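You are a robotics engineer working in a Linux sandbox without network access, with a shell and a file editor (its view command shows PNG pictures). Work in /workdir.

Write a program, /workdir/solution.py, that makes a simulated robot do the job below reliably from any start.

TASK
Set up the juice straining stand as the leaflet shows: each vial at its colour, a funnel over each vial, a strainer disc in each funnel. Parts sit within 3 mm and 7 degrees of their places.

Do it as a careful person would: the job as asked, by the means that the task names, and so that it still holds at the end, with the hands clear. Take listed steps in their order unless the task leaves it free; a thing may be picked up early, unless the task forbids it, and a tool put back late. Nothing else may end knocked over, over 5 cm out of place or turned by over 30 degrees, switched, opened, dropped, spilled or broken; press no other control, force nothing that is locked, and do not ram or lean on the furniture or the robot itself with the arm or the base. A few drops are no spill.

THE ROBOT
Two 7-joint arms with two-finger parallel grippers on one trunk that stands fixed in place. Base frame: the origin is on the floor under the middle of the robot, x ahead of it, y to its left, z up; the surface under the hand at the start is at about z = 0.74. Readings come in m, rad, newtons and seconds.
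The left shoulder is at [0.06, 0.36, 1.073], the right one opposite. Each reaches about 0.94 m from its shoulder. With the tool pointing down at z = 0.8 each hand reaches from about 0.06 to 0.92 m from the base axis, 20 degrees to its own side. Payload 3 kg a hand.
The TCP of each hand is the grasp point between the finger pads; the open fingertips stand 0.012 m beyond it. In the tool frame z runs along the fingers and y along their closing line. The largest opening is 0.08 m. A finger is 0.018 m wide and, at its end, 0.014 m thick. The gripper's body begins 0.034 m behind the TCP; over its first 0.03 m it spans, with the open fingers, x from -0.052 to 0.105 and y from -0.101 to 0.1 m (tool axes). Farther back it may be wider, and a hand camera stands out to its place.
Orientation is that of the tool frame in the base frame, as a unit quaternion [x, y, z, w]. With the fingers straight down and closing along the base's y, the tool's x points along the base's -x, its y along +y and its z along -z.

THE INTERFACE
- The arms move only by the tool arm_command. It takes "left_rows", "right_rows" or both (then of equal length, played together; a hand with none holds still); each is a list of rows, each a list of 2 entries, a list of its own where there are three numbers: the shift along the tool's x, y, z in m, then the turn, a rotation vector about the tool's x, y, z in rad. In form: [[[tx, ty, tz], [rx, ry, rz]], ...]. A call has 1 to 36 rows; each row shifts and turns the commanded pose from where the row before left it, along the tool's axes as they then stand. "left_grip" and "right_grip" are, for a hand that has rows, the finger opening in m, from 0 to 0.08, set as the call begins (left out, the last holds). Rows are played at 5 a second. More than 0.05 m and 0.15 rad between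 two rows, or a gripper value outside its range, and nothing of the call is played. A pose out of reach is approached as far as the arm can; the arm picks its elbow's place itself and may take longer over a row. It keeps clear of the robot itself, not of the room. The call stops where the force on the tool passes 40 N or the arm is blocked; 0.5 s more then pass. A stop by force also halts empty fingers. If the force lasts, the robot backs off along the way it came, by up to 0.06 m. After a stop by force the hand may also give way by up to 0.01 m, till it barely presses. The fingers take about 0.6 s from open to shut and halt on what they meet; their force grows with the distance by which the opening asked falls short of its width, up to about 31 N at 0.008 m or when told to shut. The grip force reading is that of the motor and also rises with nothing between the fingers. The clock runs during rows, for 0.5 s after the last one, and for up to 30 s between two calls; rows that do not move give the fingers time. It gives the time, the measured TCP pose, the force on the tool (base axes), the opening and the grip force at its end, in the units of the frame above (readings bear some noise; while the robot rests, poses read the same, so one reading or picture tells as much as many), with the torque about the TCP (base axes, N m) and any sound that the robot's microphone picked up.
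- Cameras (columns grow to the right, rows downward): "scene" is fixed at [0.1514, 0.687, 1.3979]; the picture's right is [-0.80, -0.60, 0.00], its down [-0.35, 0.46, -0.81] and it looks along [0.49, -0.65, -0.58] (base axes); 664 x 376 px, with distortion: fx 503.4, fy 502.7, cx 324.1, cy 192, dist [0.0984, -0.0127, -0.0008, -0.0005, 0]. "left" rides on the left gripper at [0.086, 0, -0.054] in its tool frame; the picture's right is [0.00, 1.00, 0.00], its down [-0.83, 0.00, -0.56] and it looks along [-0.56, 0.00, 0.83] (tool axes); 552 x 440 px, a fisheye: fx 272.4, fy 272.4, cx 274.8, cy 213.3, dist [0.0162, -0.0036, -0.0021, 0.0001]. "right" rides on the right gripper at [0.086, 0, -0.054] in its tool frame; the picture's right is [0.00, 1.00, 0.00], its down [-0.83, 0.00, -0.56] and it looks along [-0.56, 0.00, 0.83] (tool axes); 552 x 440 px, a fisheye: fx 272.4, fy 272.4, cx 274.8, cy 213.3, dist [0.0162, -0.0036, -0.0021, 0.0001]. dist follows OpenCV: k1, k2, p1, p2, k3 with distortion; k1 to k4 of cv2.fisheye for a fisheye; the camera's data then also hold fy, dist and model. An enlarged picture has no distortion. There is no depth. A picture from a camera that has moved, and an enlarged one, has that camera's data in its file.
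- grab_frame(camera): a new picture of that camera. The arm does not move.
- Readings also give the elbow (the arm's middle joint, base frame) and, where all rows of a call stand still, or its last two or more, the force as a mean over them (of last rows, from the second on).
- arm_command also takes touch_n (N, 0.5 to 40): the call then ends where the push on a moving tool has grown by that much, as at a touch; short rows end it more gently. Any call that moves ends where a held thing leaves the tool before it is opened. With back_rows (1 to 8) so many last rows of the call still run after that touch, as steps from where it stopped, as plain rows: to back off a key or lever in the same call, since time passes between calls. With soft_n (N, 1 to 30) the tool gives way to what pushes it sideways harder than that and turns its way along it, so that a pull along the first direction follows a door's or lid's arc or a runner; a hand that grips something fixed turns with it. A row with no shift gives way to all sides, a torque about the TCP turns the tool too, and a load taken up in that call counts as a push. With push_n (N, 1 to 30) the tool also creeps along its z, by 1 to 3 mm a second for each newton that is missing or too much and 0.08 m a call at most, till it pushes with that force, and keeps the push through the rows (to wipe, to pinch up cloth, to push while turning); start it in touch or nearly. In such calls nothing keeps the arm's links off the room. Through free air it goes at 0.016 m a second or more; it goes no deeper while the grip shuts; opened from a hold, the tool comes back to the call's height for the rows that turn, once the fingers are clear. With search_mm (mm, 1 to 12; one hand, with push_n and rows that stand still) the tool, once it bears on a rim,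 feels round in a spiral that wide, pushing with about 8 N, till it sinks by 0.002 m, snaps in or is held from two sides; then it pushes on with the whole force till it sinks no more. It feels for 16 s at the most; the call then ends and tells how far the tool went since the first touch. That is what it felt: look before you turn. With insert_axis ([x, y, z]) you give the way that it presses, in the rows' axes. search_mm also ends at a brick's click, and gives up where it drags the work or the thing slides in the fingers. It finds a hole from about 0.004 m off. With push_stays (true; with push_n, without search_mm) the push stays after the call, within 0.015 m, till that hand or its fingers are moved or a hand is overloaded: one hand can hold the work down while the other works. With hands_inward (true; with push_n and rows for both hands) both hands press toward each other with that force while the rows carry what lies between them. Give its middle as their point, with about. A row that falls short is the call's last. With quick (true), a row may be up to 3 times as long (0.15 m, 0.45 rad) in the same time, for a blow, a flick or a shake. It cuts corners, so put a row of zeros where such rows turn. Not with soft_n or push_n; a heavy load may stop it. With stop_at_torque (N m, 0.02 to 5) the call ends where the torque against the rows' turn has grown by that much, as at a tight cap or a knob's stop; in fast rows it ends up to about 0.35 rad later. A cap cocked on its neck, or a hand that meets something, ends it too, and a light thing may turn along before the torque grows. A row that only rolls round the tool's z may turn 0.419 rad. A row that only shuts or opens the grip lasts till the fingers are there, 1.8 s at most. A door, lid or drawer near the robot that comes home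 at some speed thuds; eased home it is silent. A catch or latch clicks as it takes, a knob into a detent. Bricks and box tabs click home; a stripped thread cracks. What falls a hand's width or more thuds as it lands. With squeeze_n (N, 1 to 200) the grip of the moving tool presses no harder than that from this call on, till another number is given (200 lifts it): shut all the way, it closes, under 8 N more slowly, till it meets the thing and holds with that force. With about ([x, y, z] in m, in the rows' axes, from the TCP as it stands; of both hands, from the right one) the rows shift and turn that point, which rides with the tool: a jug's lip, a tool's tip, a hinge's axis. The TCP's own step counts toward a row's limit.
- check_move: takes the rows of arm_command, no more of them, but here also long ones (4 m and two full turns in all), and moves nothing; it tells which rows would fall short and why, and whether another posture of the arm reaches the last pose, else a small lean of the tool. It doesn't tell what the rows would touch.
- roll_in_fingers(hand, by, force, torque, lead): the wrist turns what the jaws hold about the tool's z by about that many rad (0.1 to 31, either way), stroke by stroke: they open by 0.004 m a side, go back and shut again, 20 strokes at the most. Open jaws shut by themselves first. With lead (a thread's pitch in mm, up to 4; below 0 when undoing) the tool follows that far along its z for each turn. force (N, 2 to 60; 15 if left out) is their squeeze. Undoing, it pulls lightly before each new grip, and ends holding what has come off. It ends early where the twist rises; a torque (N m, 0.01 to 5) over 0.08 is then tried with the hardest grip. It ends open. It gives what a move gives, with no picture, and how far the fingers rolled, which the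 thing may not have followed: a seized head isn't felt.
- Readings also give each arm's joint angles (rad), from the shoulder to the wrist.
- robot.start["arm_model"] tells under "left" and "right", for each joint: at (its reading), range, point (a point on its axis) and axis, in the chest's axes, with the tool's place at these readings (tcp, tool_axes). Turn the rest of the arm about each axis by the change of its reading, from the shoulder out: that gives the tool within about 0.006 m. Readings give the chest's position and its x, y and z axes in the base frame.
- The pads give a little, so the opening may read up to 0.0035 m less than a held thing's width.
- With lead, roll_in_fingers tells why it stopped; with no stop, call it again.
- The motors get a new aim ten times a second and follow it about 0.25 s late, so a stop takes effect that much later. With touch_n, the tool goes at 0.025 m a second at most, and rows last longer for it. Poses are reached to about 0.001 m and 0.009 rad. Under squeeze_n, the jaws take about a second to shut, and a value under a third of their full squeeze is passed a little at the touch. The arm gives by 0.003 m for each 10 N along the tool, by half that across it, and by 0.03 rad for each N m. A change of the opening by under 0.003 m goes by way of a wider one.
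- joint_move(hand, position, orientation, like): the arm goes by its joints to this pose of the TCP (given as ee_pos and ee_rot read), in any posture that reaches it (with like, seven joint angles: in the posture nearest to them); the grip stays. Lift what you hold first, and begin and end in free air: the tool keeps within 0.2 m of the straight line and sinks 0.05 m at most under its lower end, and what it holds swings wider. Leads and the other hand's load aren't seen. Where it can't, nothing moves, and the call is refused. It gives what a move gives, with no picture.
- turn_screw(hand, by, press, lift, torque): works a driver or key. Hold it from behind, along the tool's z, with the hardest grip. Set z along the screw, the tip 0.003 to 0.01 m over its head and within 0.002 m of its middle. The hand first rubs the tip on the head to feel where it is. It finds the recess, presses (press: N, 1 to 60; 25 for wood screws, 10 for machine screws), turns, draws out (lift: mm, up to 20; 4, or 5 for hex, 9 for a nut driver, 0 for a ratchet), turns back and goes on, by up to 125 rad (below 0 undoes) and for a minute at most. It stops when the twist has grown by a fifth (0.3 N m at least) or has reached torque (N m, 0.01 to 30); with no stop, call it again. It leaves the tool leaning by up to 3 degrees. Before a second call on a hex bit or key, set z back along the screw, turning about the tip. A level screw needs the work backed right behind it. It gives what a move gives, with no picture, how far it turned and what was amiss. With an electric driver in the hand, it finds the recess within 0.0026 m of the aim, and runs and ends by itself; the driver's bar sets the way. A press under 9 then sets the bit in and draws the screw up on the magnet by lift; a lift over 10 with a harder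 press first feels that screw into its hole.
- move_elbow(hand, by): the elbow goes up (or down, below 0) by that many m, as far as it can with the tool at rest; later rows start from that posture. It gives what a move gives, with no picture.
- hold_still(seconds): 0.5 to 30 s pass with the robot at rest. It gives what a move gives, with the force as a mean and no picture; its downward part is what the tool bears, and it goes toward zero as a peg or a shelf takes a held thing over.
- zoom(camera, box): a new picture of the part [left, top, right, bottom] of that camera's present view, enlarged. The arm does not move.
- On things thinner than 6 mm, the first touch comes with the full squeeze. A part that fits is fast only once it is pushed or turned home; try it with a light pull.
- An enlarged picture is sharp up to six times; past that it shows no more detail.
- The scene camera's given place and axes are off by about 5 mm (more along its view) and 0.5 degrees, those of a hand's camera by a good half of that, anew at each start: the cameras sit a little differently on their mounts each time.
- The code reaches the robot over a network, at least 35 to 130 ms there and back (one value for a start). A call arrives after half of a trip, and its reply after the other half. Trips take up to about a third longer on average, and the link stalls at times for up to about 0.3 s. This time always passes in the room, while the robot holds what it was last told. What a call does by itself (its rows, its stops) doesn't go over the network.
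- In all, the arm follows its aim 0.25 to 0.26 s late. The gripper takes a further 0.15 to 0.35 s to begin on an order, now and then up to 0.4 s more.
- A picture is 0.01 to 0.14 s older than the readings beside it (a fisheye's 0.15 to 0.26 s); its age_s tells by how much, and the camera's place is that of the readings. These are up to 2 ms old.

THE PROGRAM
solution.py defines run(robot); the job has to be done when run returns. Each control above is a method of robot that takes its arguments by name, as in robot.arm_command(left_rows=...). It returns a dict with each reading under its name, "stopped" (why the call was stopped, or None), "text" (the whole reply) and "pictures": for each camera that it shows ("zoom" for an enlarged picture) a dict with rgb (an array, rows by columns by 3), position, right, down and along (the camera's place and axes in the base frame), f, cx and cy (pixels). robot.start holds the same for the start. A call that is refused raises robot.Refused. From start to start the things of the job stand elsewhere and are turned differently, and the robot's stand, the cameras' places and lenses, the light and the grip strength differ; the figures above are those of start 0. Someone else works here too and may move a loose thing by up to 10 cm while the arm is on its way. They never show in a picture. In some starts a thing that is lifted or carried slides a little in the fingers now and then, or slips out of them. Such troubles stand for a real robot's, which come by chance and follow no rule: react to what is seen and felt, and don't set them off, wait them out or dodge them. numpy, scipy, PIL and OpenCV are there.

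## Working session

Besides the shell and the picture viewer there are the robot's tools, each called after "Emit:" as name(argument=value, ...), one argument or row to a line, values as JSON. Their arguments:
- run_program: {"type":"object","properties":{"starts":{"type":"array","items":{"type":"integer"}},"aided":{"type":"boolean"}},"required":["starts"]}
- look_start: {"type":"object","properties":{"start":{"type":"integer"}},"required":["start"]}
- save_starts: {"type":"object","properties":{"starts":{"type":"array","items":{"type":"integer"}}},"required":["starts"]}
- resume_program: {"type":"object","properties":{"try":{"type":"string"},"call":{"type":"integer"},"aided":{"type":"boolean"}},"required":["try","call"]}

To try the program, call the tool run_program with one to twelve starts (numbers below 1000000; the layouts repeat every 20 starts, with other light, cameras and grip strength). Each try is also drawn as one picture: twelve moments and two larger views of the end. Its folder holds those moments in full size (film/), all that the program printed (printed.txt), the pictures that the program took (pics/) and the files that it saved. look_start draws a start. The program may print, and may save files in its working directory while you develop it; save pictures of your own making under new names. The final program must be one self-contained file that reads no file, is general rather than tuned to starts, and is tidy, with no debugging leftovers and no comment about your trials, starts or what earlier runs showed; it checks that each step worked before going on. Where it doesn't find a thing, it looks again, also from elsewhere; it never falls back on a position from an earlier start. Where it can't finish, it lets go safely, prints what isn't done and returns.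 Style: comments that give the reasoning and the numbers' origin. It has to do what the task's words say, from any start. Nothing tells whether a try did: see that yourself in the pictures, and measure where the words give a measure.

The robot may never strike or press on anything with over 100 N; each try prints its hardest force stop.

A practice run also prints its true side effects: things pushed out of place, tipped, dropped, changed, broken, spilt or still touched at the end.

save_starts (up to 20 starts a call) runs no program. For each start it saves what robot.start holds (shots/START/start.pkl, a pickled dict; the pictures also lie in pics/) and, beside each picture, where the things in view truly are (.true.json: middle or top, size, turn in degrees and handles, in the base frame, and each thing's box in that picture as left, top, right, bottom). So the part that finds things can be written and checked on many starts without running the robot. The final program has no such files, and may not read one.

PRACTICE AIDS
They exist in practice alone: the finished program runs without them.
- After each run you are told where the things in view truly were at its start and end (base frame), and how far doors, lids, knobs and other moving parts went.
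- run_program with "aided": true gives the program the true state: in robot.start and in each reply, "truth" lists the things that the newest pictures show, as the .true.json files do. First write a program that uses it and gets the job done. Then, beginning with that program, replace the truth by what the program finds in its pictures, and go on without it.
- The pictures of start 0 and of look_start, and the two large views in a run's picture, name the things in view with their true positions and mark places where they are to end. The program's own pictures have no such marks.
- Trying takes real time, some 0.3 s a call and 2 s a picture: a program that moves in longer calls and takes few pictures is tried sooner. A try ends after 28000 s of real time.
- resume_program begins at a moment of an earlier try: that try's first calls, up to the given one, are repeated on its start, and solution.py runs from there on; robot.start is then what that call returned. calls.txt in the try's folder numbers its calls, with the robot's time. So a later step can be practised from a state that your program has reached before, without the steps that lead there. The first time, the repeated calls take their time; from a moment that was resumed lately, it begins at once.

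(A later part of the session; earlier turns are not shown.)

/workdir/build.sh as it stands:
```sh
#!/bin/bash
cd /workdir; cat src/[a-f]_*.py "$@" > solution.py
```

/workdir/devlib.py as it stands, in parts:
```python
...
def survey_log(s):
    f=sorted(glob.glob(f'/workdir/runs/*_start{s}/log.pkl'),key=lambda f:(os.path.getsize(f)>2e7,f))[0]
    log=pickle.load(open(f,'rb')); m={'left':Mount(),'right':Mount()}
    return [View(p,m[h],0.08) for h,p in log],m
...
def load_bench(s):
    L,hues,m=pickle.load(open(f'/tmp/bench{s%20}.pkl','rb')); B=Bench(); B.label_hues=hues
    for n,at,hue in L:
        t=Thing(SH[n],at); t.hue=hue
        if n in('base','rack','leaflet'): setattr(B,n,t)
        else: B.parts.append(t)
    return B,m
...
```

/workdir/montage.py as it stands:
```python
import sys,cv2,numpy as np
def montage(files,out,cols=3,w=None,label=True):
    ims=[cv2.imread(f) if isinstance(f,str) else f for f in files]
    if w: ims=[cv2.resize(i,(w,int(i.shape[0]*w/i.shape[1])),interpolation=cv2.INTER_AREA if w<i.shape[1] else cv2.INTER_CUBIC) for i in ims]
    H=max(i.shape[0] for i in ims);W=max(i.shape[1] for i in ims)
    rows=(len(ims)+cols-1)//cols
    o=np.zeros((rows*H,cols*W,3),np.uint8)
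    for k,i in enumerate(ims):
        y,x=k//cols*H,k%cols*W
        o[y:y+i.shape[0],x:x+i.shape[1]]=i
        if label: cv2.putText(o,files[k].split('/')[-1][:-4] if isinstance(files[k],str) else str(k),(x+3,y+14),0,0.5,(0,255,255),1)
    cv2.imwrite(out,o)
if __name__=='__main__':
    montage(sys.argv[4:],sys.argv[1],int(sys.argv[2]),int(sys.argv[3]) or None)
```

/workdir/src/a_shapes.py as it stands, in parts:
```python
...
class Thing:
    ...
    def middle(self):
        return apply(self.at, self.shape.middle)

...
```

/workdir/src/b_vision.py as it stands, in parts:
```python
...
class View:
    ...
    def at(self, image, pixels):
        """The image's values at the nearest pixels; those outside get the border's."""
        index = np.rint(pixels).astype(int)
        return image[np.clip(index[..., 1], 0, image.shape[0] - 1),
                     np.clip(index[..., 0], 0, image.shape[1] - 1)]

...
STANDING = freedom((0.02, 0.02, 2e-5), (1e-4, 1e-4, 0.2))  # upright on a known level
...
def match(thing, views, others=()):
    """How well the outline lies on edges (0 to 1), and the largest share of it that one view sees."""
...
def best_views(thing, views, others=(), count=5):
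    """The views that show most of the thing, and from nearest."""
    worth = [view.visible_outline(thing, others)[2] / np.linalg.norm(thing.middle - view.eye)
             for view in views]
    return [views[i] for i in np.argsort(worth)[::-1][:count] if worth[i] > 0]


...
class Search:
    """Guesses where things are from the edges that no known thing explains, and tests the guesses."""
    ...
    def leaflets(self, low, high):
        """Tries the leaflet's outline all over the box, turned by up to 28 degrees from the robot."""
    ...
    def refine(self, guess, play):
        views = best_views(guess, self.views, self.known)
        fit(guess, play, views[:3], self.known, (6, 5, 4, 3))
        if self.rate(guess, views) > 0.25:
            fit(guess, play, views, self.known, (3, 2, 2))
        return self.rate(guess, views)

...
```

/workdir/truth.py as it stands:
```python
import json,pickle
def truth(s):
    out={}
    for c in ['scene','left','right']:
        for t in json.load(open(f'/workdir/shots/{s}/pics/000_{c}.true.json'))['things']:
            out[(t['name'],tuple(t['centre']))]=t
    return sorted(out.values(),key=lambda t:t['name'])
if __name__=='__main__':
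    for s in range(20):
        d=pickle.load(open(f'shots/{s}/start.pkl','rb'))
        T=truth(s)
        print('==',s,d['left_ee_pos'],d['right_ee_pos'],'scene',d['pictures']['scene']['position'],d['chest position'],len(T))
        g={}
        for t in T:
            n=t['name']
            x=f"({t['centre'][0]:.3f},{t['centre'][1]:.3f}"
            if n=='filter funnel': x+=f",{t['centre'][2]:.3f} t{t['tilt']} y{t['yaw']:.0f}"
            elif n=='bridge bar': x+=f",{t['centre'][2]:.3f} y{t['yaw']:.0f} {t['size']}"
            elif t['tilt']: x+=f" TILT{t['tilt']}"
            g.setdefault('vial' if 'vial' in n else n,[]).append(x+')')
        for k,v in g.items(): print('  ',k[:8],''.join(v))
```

```bash
cd /workdir; cat src/f_*.py
```

```text
# ---------------------------------------------------------------------------------------------
# The job

# The first views, as x and y from the base's middle, yaw and tilt; y and yaw are mirrored for
# the right hand. At 0.21 m over the table the hand passes over all parts, and this close to
# the base it stays in front of the leaflet.
SURVEY = ((0, 0.16, -70, 10), (-0.06, 0.04, 0, 20), (-0.06, 0.36, 0, 25), (0.04, 0.38, 0, 0),
          (0.03, 0.25, 70, 10))
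LOOKOUT = TABLE + 0.21


class Job:
    def __init__(self, robot):
        self.robot, self.bench = robot, Bench()
        self.arms = [Arm(robot, 'left'), Arm(robot, 'right')]
        self.arm = None  # the arm at work; the other one rests
        self.hold = None  # how it holds a part, while it does
        self.scene = None  # where the last part was handled

    # Getting about with an empty hand

    def travel(self, target):
        """Goes there over everything that may stand on the table; False if there is no way."""
        arm, room = self.arm, Room(self.bench, self.bench.things)
        routed = room.route(arm, arm.joints, arm.tool, target, hand_solid(OPEN), floor=TABLE + 0.15)
        if routed and arm.can_follow(routed[0]):
            arm.follow(routed[0])
            return True
        return False

    def park(self):
        arm = self.arm
        if arm:
            rest = arm.rest(self.bench.wall)
            # Near the shoulder or at full stretch the hand cannot rise straight up to its rest.
            if not self.travel(rest) and not (self.travel(shifted(rest, -0.24 * UP))
                                              and self.travel(rest)):
                raise Trouble(f'the {arm.name} arm finds no way to its rest')
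            self.tidy_posture()
        self.arm = None

    def use(self, arm):
        if arm is not self.arm:
            self.park()
            self.arm = arm

    def tidy_posture(self):
        arm = self.arm
        if arm and arm.better_posture() is not None:
            if arm.tool[2, 3] > LOOKOUT or self.travel(pose(arm.tool[:3, :3],
                                                            (*arm.tool[:2, 3], LOOKOUT + 0.01))):
                if (joints := arm.better_posture()) is not None:
                    arm.take_posture(joints)

    # Looking

    def survey(self):
        """Finds the base, then sets the cameras right on it, then finds all else."""
        bench = self.bench
        views = [View(self.robot.start['pictures'][arm.name], arm.mount, arm.width)
                 for arm in self.arms]
        bench.base = self.find_base(views)
        x, y, _ = bench.base.middle
        left, right = self.arms
        right.follow(glide(right.tool, right.rest(bench.wall), 0.04), OPEN)
        for arm in (left, right):
            self.use(arm)
            for dx, dy, yaw, tilt in SURVEY:
                target = pose(tool_turn(arm.side * yaw, tilt),
                              (max(x + dx, 0.4), y + arm.side * dy, LOOKOUT))
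                arm.follow(glide(arm.tool, target, 0.04), OPEN)
                views.append(arm.look())
            fit([bench.base], [STANDING], [view for view in views if view.mount is arm.mount],
                reaches=(8, 6, 4, 3, 2, 2), mount=arm.mount)
        bench.read_labels(views)
        bench.find_fixtures(views)
        bench.find_parts(views, *bench.area)
        DBG('survey', self, views)

    def find_base(self, views):
        """Looks for the base in these views, and then from further places high above the table."""
        places = [(arm, x) for x in (0.45, 0.65) for arm in self.arms]
        while True:
            base, score = find_plate(BASE, TABLE + BASE.thickness, views, (0.25, -0.4), (0.95, 0.4),
                                     np.arange(-44, 45, 2), [])
            if score > 0.42:
                return base
            if not places:
                raise Trouble('the base is not to be seen')
            arm, x = places.pop(0)
            arm.follow(glide(arm.tool, pose(tool_turn(0, 15), (x, 0.2 * arm.side, 1.06)), 0.04))
            views.append(arm.look())

    def look_around(self, spot, count):
        """Up to so many views of this spot of the table, from different sides."""
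        views = []
        arms = sorted(self.arms, key=lambda arm: -arm.side * (spot[1] - self.bench.base.middle[1])
                      - 0.1 * (arm is self.arm))
        for arm, yaw, tilt in product(arms, (0, -85, -170, 70), (15,)):
            rotation = tool_turn(arm.side * yaw, tilt)
            sight = rotation @ CAMERA[:3, 2]
            for height in (0.26, 0.33):
                eye = np.r_[spot[:2], TABLE] + sight * height / sight[2]
                target = pose(rotation, eye - rotation @ CAMERA[:3, 3])
                if len(views) < count and np.isfinite(strain(arm, target)):
                    self.use(arm)
                    if self.travel(target):
                        views.append(arm.look())
                        break
        return views

    def take_stock(self):
        """Looks where the last part was handled and, while parts are lacking, ever more widely."""
        bench, views = self.bench, []
        low, high = bench.area
        x, y, _ = bench.base.middle
        tour = [(x + dx, y + dy) for dy in (-0.38, 0, 0.38) for dx in (-0.08, 0.16)]
        spot = tour[2] if self.scene is None else self.scene[:2]
        tour.sort(key=lambda place: np.linalg.norm(np.subtract(place, spot)))
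        for places, count in (([spot], 3), (tour[:2], 2), (tour[2:], 2)):
            for place in places:
                views += self.look_around(place, count)
            if bench.refit(bench.base, views) is False:
                base, score = find_plate(BASE, TABLE + BASE.thickness, views, low, high,
                                         np.arange(-44, 45, 2), [])
                if score > FOUND:
                    bench.shift(bench.base, base.at)
            bench.review(views, 0.4)
            bench.find_parts(views, low, high)
            DBG('stock', self, views)
            if not bench.lacking():
                return

    # Handling one part

    def choose(self, tasks):
        """The best plan that the robot agrees to, or None."""
        self.tidy_posture()
        for _, plan in zip(range(12), plans(self.bench, self.arms, tasks)):
            self.use(plan.arm)
            if plan.arm.can_follow(plan.path):
                return plan
            DBG('refused', plan)
        return None

    def pick(self, plan):
        arm, bench, hold, part = plan.arm, self.bench, plan.hold, plan.hold.part
        self.scene, planned = part.middle, Thing(part.shape, part.at)
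        arm.follow(plan.approach, hold.opening)
        gone = bench.review([arm.look()], 0.3)
        if gone or np.linalg.norm(part.middle - planned.middle) > 0.006:
            self.scene = gone[0].middle if gone else self.scene
            raise Trouble(f'the {(gone or [part])[0].shape.name} is not where it was')
        target = part.at @ np.linalg.inv(planned.at) @ plan.pick
        arm.follow(glide(arm.tool, shifted(target, 0.035 * UP)))
        arm.feel(target, 0.005, 6)
        DBG('at pick', arm, target)
        if not arm.is_at(target, 0.005, 0.05):
            raise Trouble(f'the fingers met something on their way down to the {part.shape.name}')
        bench.forget(part)
        arm.grip(0)
        # The pads centre the part between them; along them it stays where it stood.
        offset = into(arm.tool, target[:3, 3]) * [1, 0, 1]
        hold.local = hold.local @ pose(position=-offset)
        self.hold = hold
        self.check_grip()
        if plan.draw.any():
            arm.follow(glide(arm.tool, shifted(arm.tool, plan.draw), 0.004))

    def holding(self):
        """The pads give by up to 3.5 mm, so the opening reads that much less than the part."""
        return self.hold is not None and -0.0045 < self.arm.width - self.hold.width < 0.003

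    def check_grip(self):
        if not self.holding():
            raise Trouble(f'the fingers do not hold the {self.hold.part.shape.name}')

    def carry(self, seat):
        arm, hold, room = self.arm, self.hold, Room(self.bench, self.bench.things)
        path = hold.carry(room, arm, arm.joints, arm.tool, seat, hold.deliveries(room, seat))
        if not path:
            raise Trouble(f'there is no free way for the {hold.part.shape.name}')
        try:
            arm.follow(path)
        finally:
            self.scene = arm.tool[:3, 3]
        self.check_grip()

    def measure_held(self, view):
        """Where the part is in the fingers. It may have slid along the pads or swung between them."""
        hold, axes = self.hold, view.tool[:3, :3]
        play = freedom((0.004, 0.0004, 0.006), (0.015, 0.2, 0.015), axes)
        tried = []
        for slides, swings in ((((0, 0), (0, 0.008), (0, -0.008), (0, 0.016)), (0, -9, 9)),
                               (product((-0.007, 0, 0.007), (-0.008, 0, 0.008, 0.016, 0.024)),
                                range(-36, 37, 9))):
            for (across, along), swing in product(slides, swings):
                rotation = turn([0, np.radians(swing), 0])
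                slip = pose(rotation, (across, 0, along) + PAD_MIDDLE * (UP - rotation[:, 2]))
                guess = Thing(hold.part.shape, view.tool @ slip @ np.linalg.inv(hold.local))
                fit(guess, play, [view], reaches=(12, 8, 5, 3, 2, 2))
                tried.append((match(guess, [view])[0], guess))
            score, best = max(tried, key=lambda pair: pair[0])
            if score > 0.55:
                break
        DBG('held', self, view, best, score, tried)
        if score < 0.3:
            raise Trouble(f'the {hold.part.shape.name} is not to be seen in the fingers')
        hold.part.at, hold.local = best.at, np.linalg.inv(best.at) @ view.tool

    def aim(self, seat):
        """Looks at the held part and its seat in one picture, so that the camera's errors cancel.

        Returns the tool pose, in the terms of the arm's readings, that puts the part in the seat.
        """
        arm, part, bench = self.arm, self.hold.part, self.bench
        view = arm.look()
        self.measure_held(view)
        if bench.refit(seat.bearer, [view], [part]) is False:
            self.scene = seat.at[:3, 3]
            raise Trouble(f'the {seat.bearer.shape.name} is not where it was')
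        if part.shape is BAR:
            goal = min(spins(BAR, seat.at), key=lambda at: angle_between(at, part.at))
        else:
            goal = pose(turn(turn_between(part.axis, UP)) @ part.at[:3, :3], seat.at[:3, 3])
        return goal @ np.linalg.inv(part.at) @ arm.tool

    def insert(self, seat, target):
        """Lowers the part by touch. True if it comes to rest at the seat's depth, within 2 mm."""
        arm = self.arm
        above = shifted(target, (seat.depth + 0.004) * UP)
        arm.feel(above, 0.004, 4)
        if not arm.is_at(above, 0.004, 0.05):
            return False
        arm.settle(above)
        DBG('above', arm, above)
        # The arm stops 0.25 s late; rows of 1.5 mm keep that to 2 mm, or some 6 N.
        reply = arm.feel(shifted(target, -0.004 * UP), 0.0015, 3)
        DBG('felt', arm, target, reply)
        self.check_grip()
        if arm.tool[2, 3] - target[2, 3] > 0.002 and seat.depth and seat.shape is not BAR:
            reply = arm.command([STILL] * 5, push_n=6, search_mm=3,
                                insert_axis=(-arm.tool[2, :3]).tolist())
            DBG('searched', arm, target, reply)
            self.check_grip()
        return abs(arm.tool[2, 3] - target[2, 3]) < 0.002 and arm.is_at(target, 0.006, 0.1)

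    def place(self, seat):
        arm, hold, bench = self.arm, self.hold, self.bench
        self.carry(seat)
        for _ in range(5):
            target = self.aim(seat)
            hover = shifted(target, (seat.depth + ROOMY + 0.004) * UP)
            roomy = Room(bench, bench.things).gap(hand_solid(hold.opening), target) > TIGHT / 2
            if not roomy or not arm.is_at(hover, 0.02, 0.1):  # the part has slipped by much
                self.carry(seat)
            elif self.insert(seat, target):
                break
            else:
                arm.follow(glide(arm.tool, shifted(arm.tool, (hover - arm.tool)[2, 3] * UP), 0.008))
        else:
            raise Trouble(f'the {hold.part.shape.name} does not go into its place')
        part = hold.part
        part.at = target @ np.linalg.inv(hold.local)
        part.at = pose(turn(turn_between(part.axis, UP)) @ part.at[:3, :3], seat.at[:3, 3])
        bench.parts.append(part)
        self.let_go()
        view = arm.look()
        bench.refit(seat.bearer, [view])
        if bench.refit(part, [view]) is False:
            bench.forget(part)
        elif seat.holds(part):
            DBG('placed', self, part, seat, view)
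            bench.note_seat(part)
            return
        raise Trouble(f'the {part.shape.name} did not stay in its place')

    def let_go(self):
        """Opens the fingers a little and draws the hand straight up."""
        arm = self.arm
        if self.hold:
            arm.grip(min(OPEN, max(arm.width, self.hold.width) + 2 * FINGER_GAP))
        self.hold = None
        arm.follow(glide(arm.tool, shifted(arm.tool, 0.045 * UP), 0.012))

    def move(self, tasks):
        """Carries out one of the tasks. False if there is no plan for any."""
        plan = self.choose(tasks) if tasks else None
        if plan:
            DBG('plan', self, plan)
            self.pick(plan)
            self.place(plan.seat)
        return plan is not None

    # The order of work

    def clear_the_way(self, step):
        """Moves aside a part of a later step that the stand would hem in; False if there is none."""
        bench = self.bench
        for shape in STEPS[STEPS.index(step) + 1:]:
            for part in bench.loose(shape):
                if bench.base.distance(part.cloud).min() < 0.11 and not part.vetted:
                    part.vetted, later = True, bench.as_built_up_to(part)
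                    plan = next(plans(later, self.arms, [(part, later.seats(shape)[0])], 30), None)
                    if (not plan or plan.gap < 0.006) and self.move(
                            [(part, seat) for seat in bench.spare_seats(part)]):
                        return True
        return False

    def advance(self, step):
        """Puts one part of this step in its place, or moves one to where that will be possible."""
        bench = self.bench
        loose, seats = bench.loose(step), bench.free(bench.seats(step))
        if step in (FUNNEL, DISC):
            seats = seats[:1]  # from left to right, so the right hand has room beside each
        lying = [part for part in loose if part.lean > LYING]
        # Lying parts need a slanted hand at the stand, so they go first, while there is room.
        for parts in (lying, loose):
            if self.move([(part, seat) for part, seat in product(parts, seats)
                          if bench.suits(part, seat)]):
                return
        if not any(self.move([(part, seat) for seat in bench.spare_seats(part)]) for part in loose):
            raise Trouble(f'there is no way to get a {step.name} to its place')

    def recover(self):
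        """Sets down what the hand still holds, frees the hand and finds out how things stand."""
        if self.arm:
            self.arm.read(self.robot.hold_still(seconds=1))  # what fell comes to rest meanwhile
            if self.holding():
                self.set_down()
            else:
                self.let_go()
        self.take_stock()

    def set_down(self):
        arm, hold, room = self.arm, self.hold, Room(self.bench, self.bench.things)
        hold.part.at = arm.tool @ np.linalg.inv(hold.local)
        for seat in self.bench.spare_seats(hold.part):
            if hold.carry(room, arm, arm.joints, arm.tool, seat, hold.deliveries(room, seat)):
                self.place(seat)
                return
        self.put_down_here()

    def put_down_here(self):
        arm = self.arm
        arm.feel(pose(arm.tool[:3, :3], (*arm.tool[:2, 3], TABLE + 0.012)), 0.003, 3)
        self.let_go()

    def undone(self):
        return [shape for shape in STEPS if len(self.bench.placed(shape)) < NEEDED[shape]]

    def work(self):
        self.survey()
        troubled = bool(self.bench.lacking())
        for _ in range(70):  # 18 parts, and ample room for second tries
            try:
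                if troubled:
                    self.recover()
                troubled = False
                if not self.undone():
                    return
                step = self.undone()[0]
                if not self.bench.loose(step):
                    print(f'A {step.name} is not to be found.')
                    return
                if not self.clear_the_way(step):
                    self.advance(step)
            except (Trouble, self.robot.Refused) as trouble:
                print(f'Trying again: {trouble}.')
                troubled = True
                DBG('trouble', self, trouble)


def run(robot):
    job = Job(robot)
    try:
        job.work()
        if job.holding():
            job.put_down_here()
        job.park()
    except (Trouble, robot.Refused) as trouble:
        print(f'Stopped: {trouble}.')
    for shape in job.undone():
        print(f'Not done: {NEEDED[shape] - len(job.bench.placed(shape))} x {shape.name}.')
    if not job.undone():
        print('The stand is set up.')
    DBG('end', job)
```

```bash
cd /workdir; cat devlib.py t6.py
```

```text
import pickle,glob,time,sys,os
from solution import *
from truth import truth
from montage import montage
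np.set_printoptions(precision=3,suppress=True,linewidth=200)
def survey_log(s):
    f=sorted(glob.glob(f'/workdir/runs/*_start{s}/log.pkl'),key=lambda f:(os.path.getsize(f)>2e7,f))[0]
    log=pickle.load(open(f,'rb')); m={'left':Mount(),'right':Mount()}
    return [View(p,m[h],0.08) for h,p in log],m
def draw(v,things,k=2):
    im=cv2.resize(np.clip(v.rgb[...,::-1]*(150/np.percentile(v.rgb,80)),0,255).astype(np.uint8),None,fx=k,fy=k,interpolation=cv2.INTER_CUBIC)
    for t in things:
        p,_,_=v.visible_outline(t,things)
        c={'vial':(0,255,0),'pillar':(255,255,0),'funnel':(0,0,255),'disc':(255,0,255)}.get(t.shape.name,(0,255,255))
        for x,y in (v.project(p)+.5)*k-.5: cv2.circle(im,(int(round(x)),int(round(y))),0 if k<3 else 1,c,-1)
    return im
NAME={'pillar':'pillar','bridge bar':'bar','filter funnel':'funnel','strainer disc':'disc'}
def true_things(s):
    return [(NAME.get(t['name'],'vial'),np.array(t['centre']),t) for t in truth(s%20)]
SH={x.name:x for x in (BASE,RACK,LEAFLET,BAR,VIAL,PILLAR,FUNNEL,DISC)}
def load_bench(s):
    L,hues,m=pickle.load(open(f'/tmp/bench{s%20}.pkl','rb')); B=Bench(); B.label_hues=hues
    for n,at,hue in L:
        t=Thing(SH[n],at); t.hue=hue
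        if n in('base','rack','leaflet'): setattr(B,n,t)
        else: B.parts.append(t)
    return B,m
def crop(v,things,P,half=.05,size=240):
    c=v.project(np.array(P,float)); h=int(v.focus*half/np.linalg.norm(P-v.eye)); k=max(1,round(size/2/h))
    im=draw(v,things,k); im=cv2.copyMakeBorder(im,h*k,h*k,h*k,h*k,0); x,y=(np.clip(c,0,[551,439])*k).astype(int)
    return cv2.resize(im[y:y+2*h*k,x:x+2*h*k],(size,size),interpolation=cv2.INTER_AREA)
def run_log(d):
    """views of a full run (new format), with the entries"""
    log=pickle.load(open(f'/workdir/runs/{d}/log.pkl','rb')); V=[]
    for i,e in enumerate(log):
        m=Mount(); m.error=e['mount']
        v=View(e['pic'],m,e['opening']); v.n=i; v.e=e; V.append(v)
    return V
def things_of(e):
    T=[]
    for n,at,hue,placed in e['things']:
        t=Thing(SH[n],at); t.hue=hue; t.placed=placed; T.append(t)
    return T
from devlib import *
for s in map(int,sys.argv[1:]):
    V,m=survey_log(s); t0=time.time(); B=Bench()
    S=Search(V[:2],[]); r=S.best(S.plates(BASE,.761,(.25,-.4),(.95,.4),np.arange(-44,45,2)),STANDING)
    if not r or r[0][1]<.42:
        S=Search(V[:4],[]); r=S.best(S.plates(BASE,.761,(.25,-.4),(.95,.4),np.arange(-44,45,2)),STANDING); print('more views')
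    B.base,sc=r[0]
    for h in('left','right'): fit(B.base,STANDING,[v for v in V if v.mount is m[h]],(),(8,6,4,3,2,2),m[h])
    B.read_labels(V); B.find_fixtures(V); t1=time.time()
    SC={}; best=Search.best
    def wrap(self,*a,**k):
        r=best(self,*a,**k)
        for t,x in r: SC[t]=x
        return r
    Search.best=wrap
    B.find_upright(V); T=true_things(s); t2=time.time()
    o=f'base {sc:.2f} rack {B.rack and match(B.rack,V)[0]:.2f} leaf {match(B.leaflet,V)[0] if B.leaflet else 0:.2f} min {min(SC.get(p,1) for p in B.parts):.2f} rej {sorted([(round(float(x),2),t.shape.name) for t,x in SC.items() if t not in B.parts])[::-1][:3]}'
    for shape in B.lacking():
        S=Search(V,B.things)
        for t,x in S.best(B.guesses(S,shape,30,(0,)+(shape.leans if shape is not BAR else ())),LOOSE,4):
            o+=f' | {shape.name} {t.middle} {np.degrees(t.lean):.0f} {x:.2f}'
            if x>FOUND: t.settle(); B.admit(t,V)
    Search.best=best
    for p in B.parts:
        mid=p.middle-(0,0,.006) if p.shape is BAR else p.middle
        d,nm,t=min(((np.linalg.norm(c-mid),nm,t) for nm,c,t in T),key=lambda x:x[0])
        if p.lean>.1 or d>.002 and d<.02: o+=f' ;{p.shape.name} d {d*1e3:.1f} true {t["tilt"] if d<.02 else "?"}'
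    miss=[nm for nm,c,t in T if min(np.linalg.norm(c-p.middle) for p in B.parts)>.008]
    print(s,'lack',[x.name for x in B.lacking()],miss,f't {t1-t0:.0f}+{t2-t1:.0f}+{time.time()-t2:.0f}',o,flush=True)
    pickle.dump(([(t.shape.name,t.at,t.hue) for t in B.things],B.label_hues,m),open(f'/tmp/bench{s%20}.pkl','wb'))
```

```bash
cd /workdir; export OMP_NUM_THREADS=1 OPENBLAS_NUM_THREADS=1; cat src/dev_off.py; ./build.sh src/dev_off.py; grep -n "def find_leaflet" -A32 src_v1/b_vision.py; cat > t15.py <<'E'
from devlib import *
for s in map(int,sys.argv[1:]):
    V,m=survey_log(s); B,mm=load_bench(s)
    for h in m: m[h].error=mm[h].error
    S=Search(V,[B.base]); mid=B.base.middle[:2]
    G=S.leaflets(mid+(0.05,-.3),mid+(.36,.3))
    for g in G:
        a=g.at[:3,3].copy(); sc=S.refine(g,STANDING)
        print(s,(a-B.base.middle)[:2],(g.at[:3,3]-B.base.middle)[:2],f'yaw {np.degrees(np.arctan2(-g.at[0,1],g.at[1,1])):.0f} rate {sc:.2f} match {match(g,best_views(g,V))[0]:.2f}')
E
python t15.py 22 25 20
```

```text
def DBG(*a): pass
260:def find_leaflet(views, low, high, known):
261-    """Tries the leaflet's outline all over the box, turned by up to 28 degrees from the robot."""
262-    places = plane_grid(low, high, TABLE + 0.003, 0.01).reshape(-1, 3)
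263-    chosen = best_views(Thing(LEAFLET, pose(LEAFLET_LEAN, places.mean(0))), views, known)
264-    fields = [view.coarse * view.free_mask(known) for view in chosen]
265-    rows, peaks = LEAFLET.face[::3], []
266-    for yaw in np.radians(np.arange(-28, 29, 4)):
267-        rotation = turn(yaw * UP) @ LEAFLET_LEAN
268-        points, score = places[:, None] + rows[:, :3] @ rotation.T, 0
269-        for view, field in zip(chosen, fields):
270-            pixels, normals = view.trace(points, rows[:, 3:] @ rotation.T)
271-            score = score + (view.at(field, pixels) * np.conj(normals) ** 2).real.sum(1)
272-        peaks += [(score[i], pose(rotation, places[i])) for i in np.argsort(-score)[:3]]
273-    peaks.sort(key=lambda peak: -peak[0])
274-    return best_fitted([Thing(LEAFLET, at) for _, at in peaks[:6]], STANDING, views, known)[0]
275-
276-
277-def best_fitted(guesses, play, views, known):
278-    """Refines each guess. Returns them with their matches, best first."""
279-    scored = []
280-    for guess in guesses:
281-        chosen = best_views(guess, views, known)
282-        fit([guess], [play], chosen[:3], known, (6, 5, 4, 3))
283-        score = match(guess, chosen, known)[0]
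284-        if score > 0.3:
285-            fit([guess], [play], chosen, known, (3, 2, 2))
286-            score = match(guess, chosen, known)[0]
287-        scored.append((guess, score))
288-    return sorted(scored, key=lambda pair: -pair[1])
289-
290-
291-def resting_poses(shape, leans, level):
292-    """Poses above the origin in which the part touches the level, every 15 degrees of heading."""
22 [ 0.2  -0.02] [ 0.2  -0.02] yaw 3 rate 0.41 match 0.63
22 [ 0.2  -0.02] [ 0.198 -0.019] yaw 2 rate 0.39 match 0.62
22 [ 0.2  -0.03] [ 0.2  -0.02] yaw 3 rate 0.41 match 0.63
22 [ 0.2  -0.01] [ 0.2   -0.019] yaw 3 rate 0.35 match 0.56
22 [ 0.2  -0.01] [ 0.198 -0.019] yaw 2 rate 0.40 match 0.62
22 [ 0.19 -0.02] [ 0.198 -0.019] yaw 2 rate 0.39 match 0.62
25 [0.2  0.07] [0.206 0.068] yaw 5 rate 0.44 match 0.73
25 [0.21 0.07] [0.206 0.068] yaw 5 rate 0.44 match 0.73
25 [0.2  0.07] [0.206 0.068] yaw 5 rate 0.44 match 0.73
25 [0.21 0.08] [0.206 0.068] yaw 5 rate 0.44 match 0.73
25 [0.21 0.07] [0.206 0.068] yaw 5 rate 0.44 match 0.73
25 [0.2  0.07] [0.206 0.068] yaw 5 rate 0.44 match 0.73
20 [0.24 0.02] [0.239 0.018] yaw 0 rate 0.64 match 0.70
20 [0.23 0.02] [0.231 0.019] yaw 1 rate 0.59 match 0.62
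20 [0.24 0.01] [0.239 0.018] yaw 0 rate 0.64 match 0.70
20 [0.24 0.01] [0.239 0.018] yaw 0 rate 0.64 match 0.70
20 [0.24 0.02] [0.239 0.018] yaw 0 rate 0.64 match 0.70
20 [0.23 0.02] [0.239 0.014] yaw 1 rate 0.63 match 0.69
```

```bash
cd /workdir; df -h . | tail -1; du -sh runs; grep -h "refit" runs/011_start24/printed.txt runs/011_start27/printed.txt | awk '{for(i=1;i<=NF;i++) if($i=="sc") print $3, $(i+1), $(i+3)}' | sort | awk '{k=$1; if(!(k in n)){lo[k]=""} n[k]++; if(n[k]<=7) lo[k]=lo[k]" "$2"/"$3} END{for(k in n) print k,n[k],lo[k]}'; grep -h "placed" runs/011_start24/printed.txt | grep -v refit | head -20; ls runs/011_start24; tail -3 runs/011_start24/calls.txt | cut -c1-200
```

```text
/dev/vda        252G  2.1G   80G   3% /
609M	runs
funnel 58  0.63/0.63 0.63/1.00 0.64/1.00 0.64/1.00 0.66/0.74 0.68/0.65 0.71/0.97
pillar 22  0.45/1.00 0.62/1.00 0.63/1.00 0.63/1.00 0.65/0.94 0.67/0.97 0.68/0.81
base 37  0.00/0.00 0.00/0.00 0.66/0.51 0.67/0.54 0.69/0.54 0.72/0.25 0.72/0.25
vial 33  0.66/0.74 0.72/0.76 0.74/1.00 0.75/0.77 0.75/0.77 0.75/0.78 0.76/0.77
disc 60  0.48/0.31 0.54/0.31 0.57/0.32 0.59/0.32 0.67/0.31 0.67/0.31 0.67/0.84
bar 30  0.70/0.36 0.71/0.46 0.73/0.50 0.75/0.16 0.75/0.48 0.76/0.38 0.76/0.46
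 111.0 placed vial (0.2 -1.0 -0.0) view 16 base [0.6091 0.0503 0.761 ]
 140.3 placed vial (0.0 -0.5 -0.0) view 19 base [0.6089 0.0505 0.761 ]
 185.5 placed vial (0.3 0.1 -0.0) view 22 base [0.6089 0.0502 0.761 ]
 212.8 placed vial (-0.6 -0.4 -0.0) view 25 base [0.609  0.0504 0.7611]
 241.3 placed vial (0.1 0.2 0.0) view 28 base [0.6087 0.0502 0.7611]
 270.6 placed pillar (-0.2 -1.6 -0.0) view 31 base [0.6092 0.0509 0.7611]
 297.6 placed pillar (-0.2 -0.2 0.0) view 34 base [0.6087 0.0495 0.7611]
 323.9 placed bar (-0.3 -1.0 0.0) view 37 base [0.6087 0.0495 0.7611]
 372.5 placed funnel (0.9 -0.4 0.0) view 40 base [0.6087 0.0495 0.7611]
 405.9 placed funnel (-0.3 -0.8 0.0) view 43 base [0.6087 0.0495 0.7611]
 445.2 placed funnel (-0.9 -1.1 -0.0) view 47 base [0.6087 0.0495 0.7611]
       vial [0.6094 0.0495 0.7791] lean 0 sc 0.69 placed
       vial [ 0.6095 -0.062   0.7791] lean 0 sc 0.69 placed
       vial [0.6094 0.1066 0.7791] lean 0 sc 0.73 placed
       vial [ 0.6087 -0.0059  0.7791] lean 0 sc 0.61 placed
       vial [0.609  0.1627 0.7791] lean 0 sc 0.67 placed
       pillar [ 0.6094 -0.1091  0.7941] lean 0 sc 0.64 placed
       pillar [0.6086 0.2083 0.7941] lean 0 sc 0.68 placed
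       bar [0.6093 0.0505 0.836 ] lean 0 sc 0.76 placed
       funnel [0.6107 0.162  0.8361] lean 0 sc 0.92 placed
calls.txt
film
film.png
log.pkl
pics
printed.txt
solution.py
342 722.8 s grab_frame
343 723.0 s check_move
344 729.8 s arm_command
```

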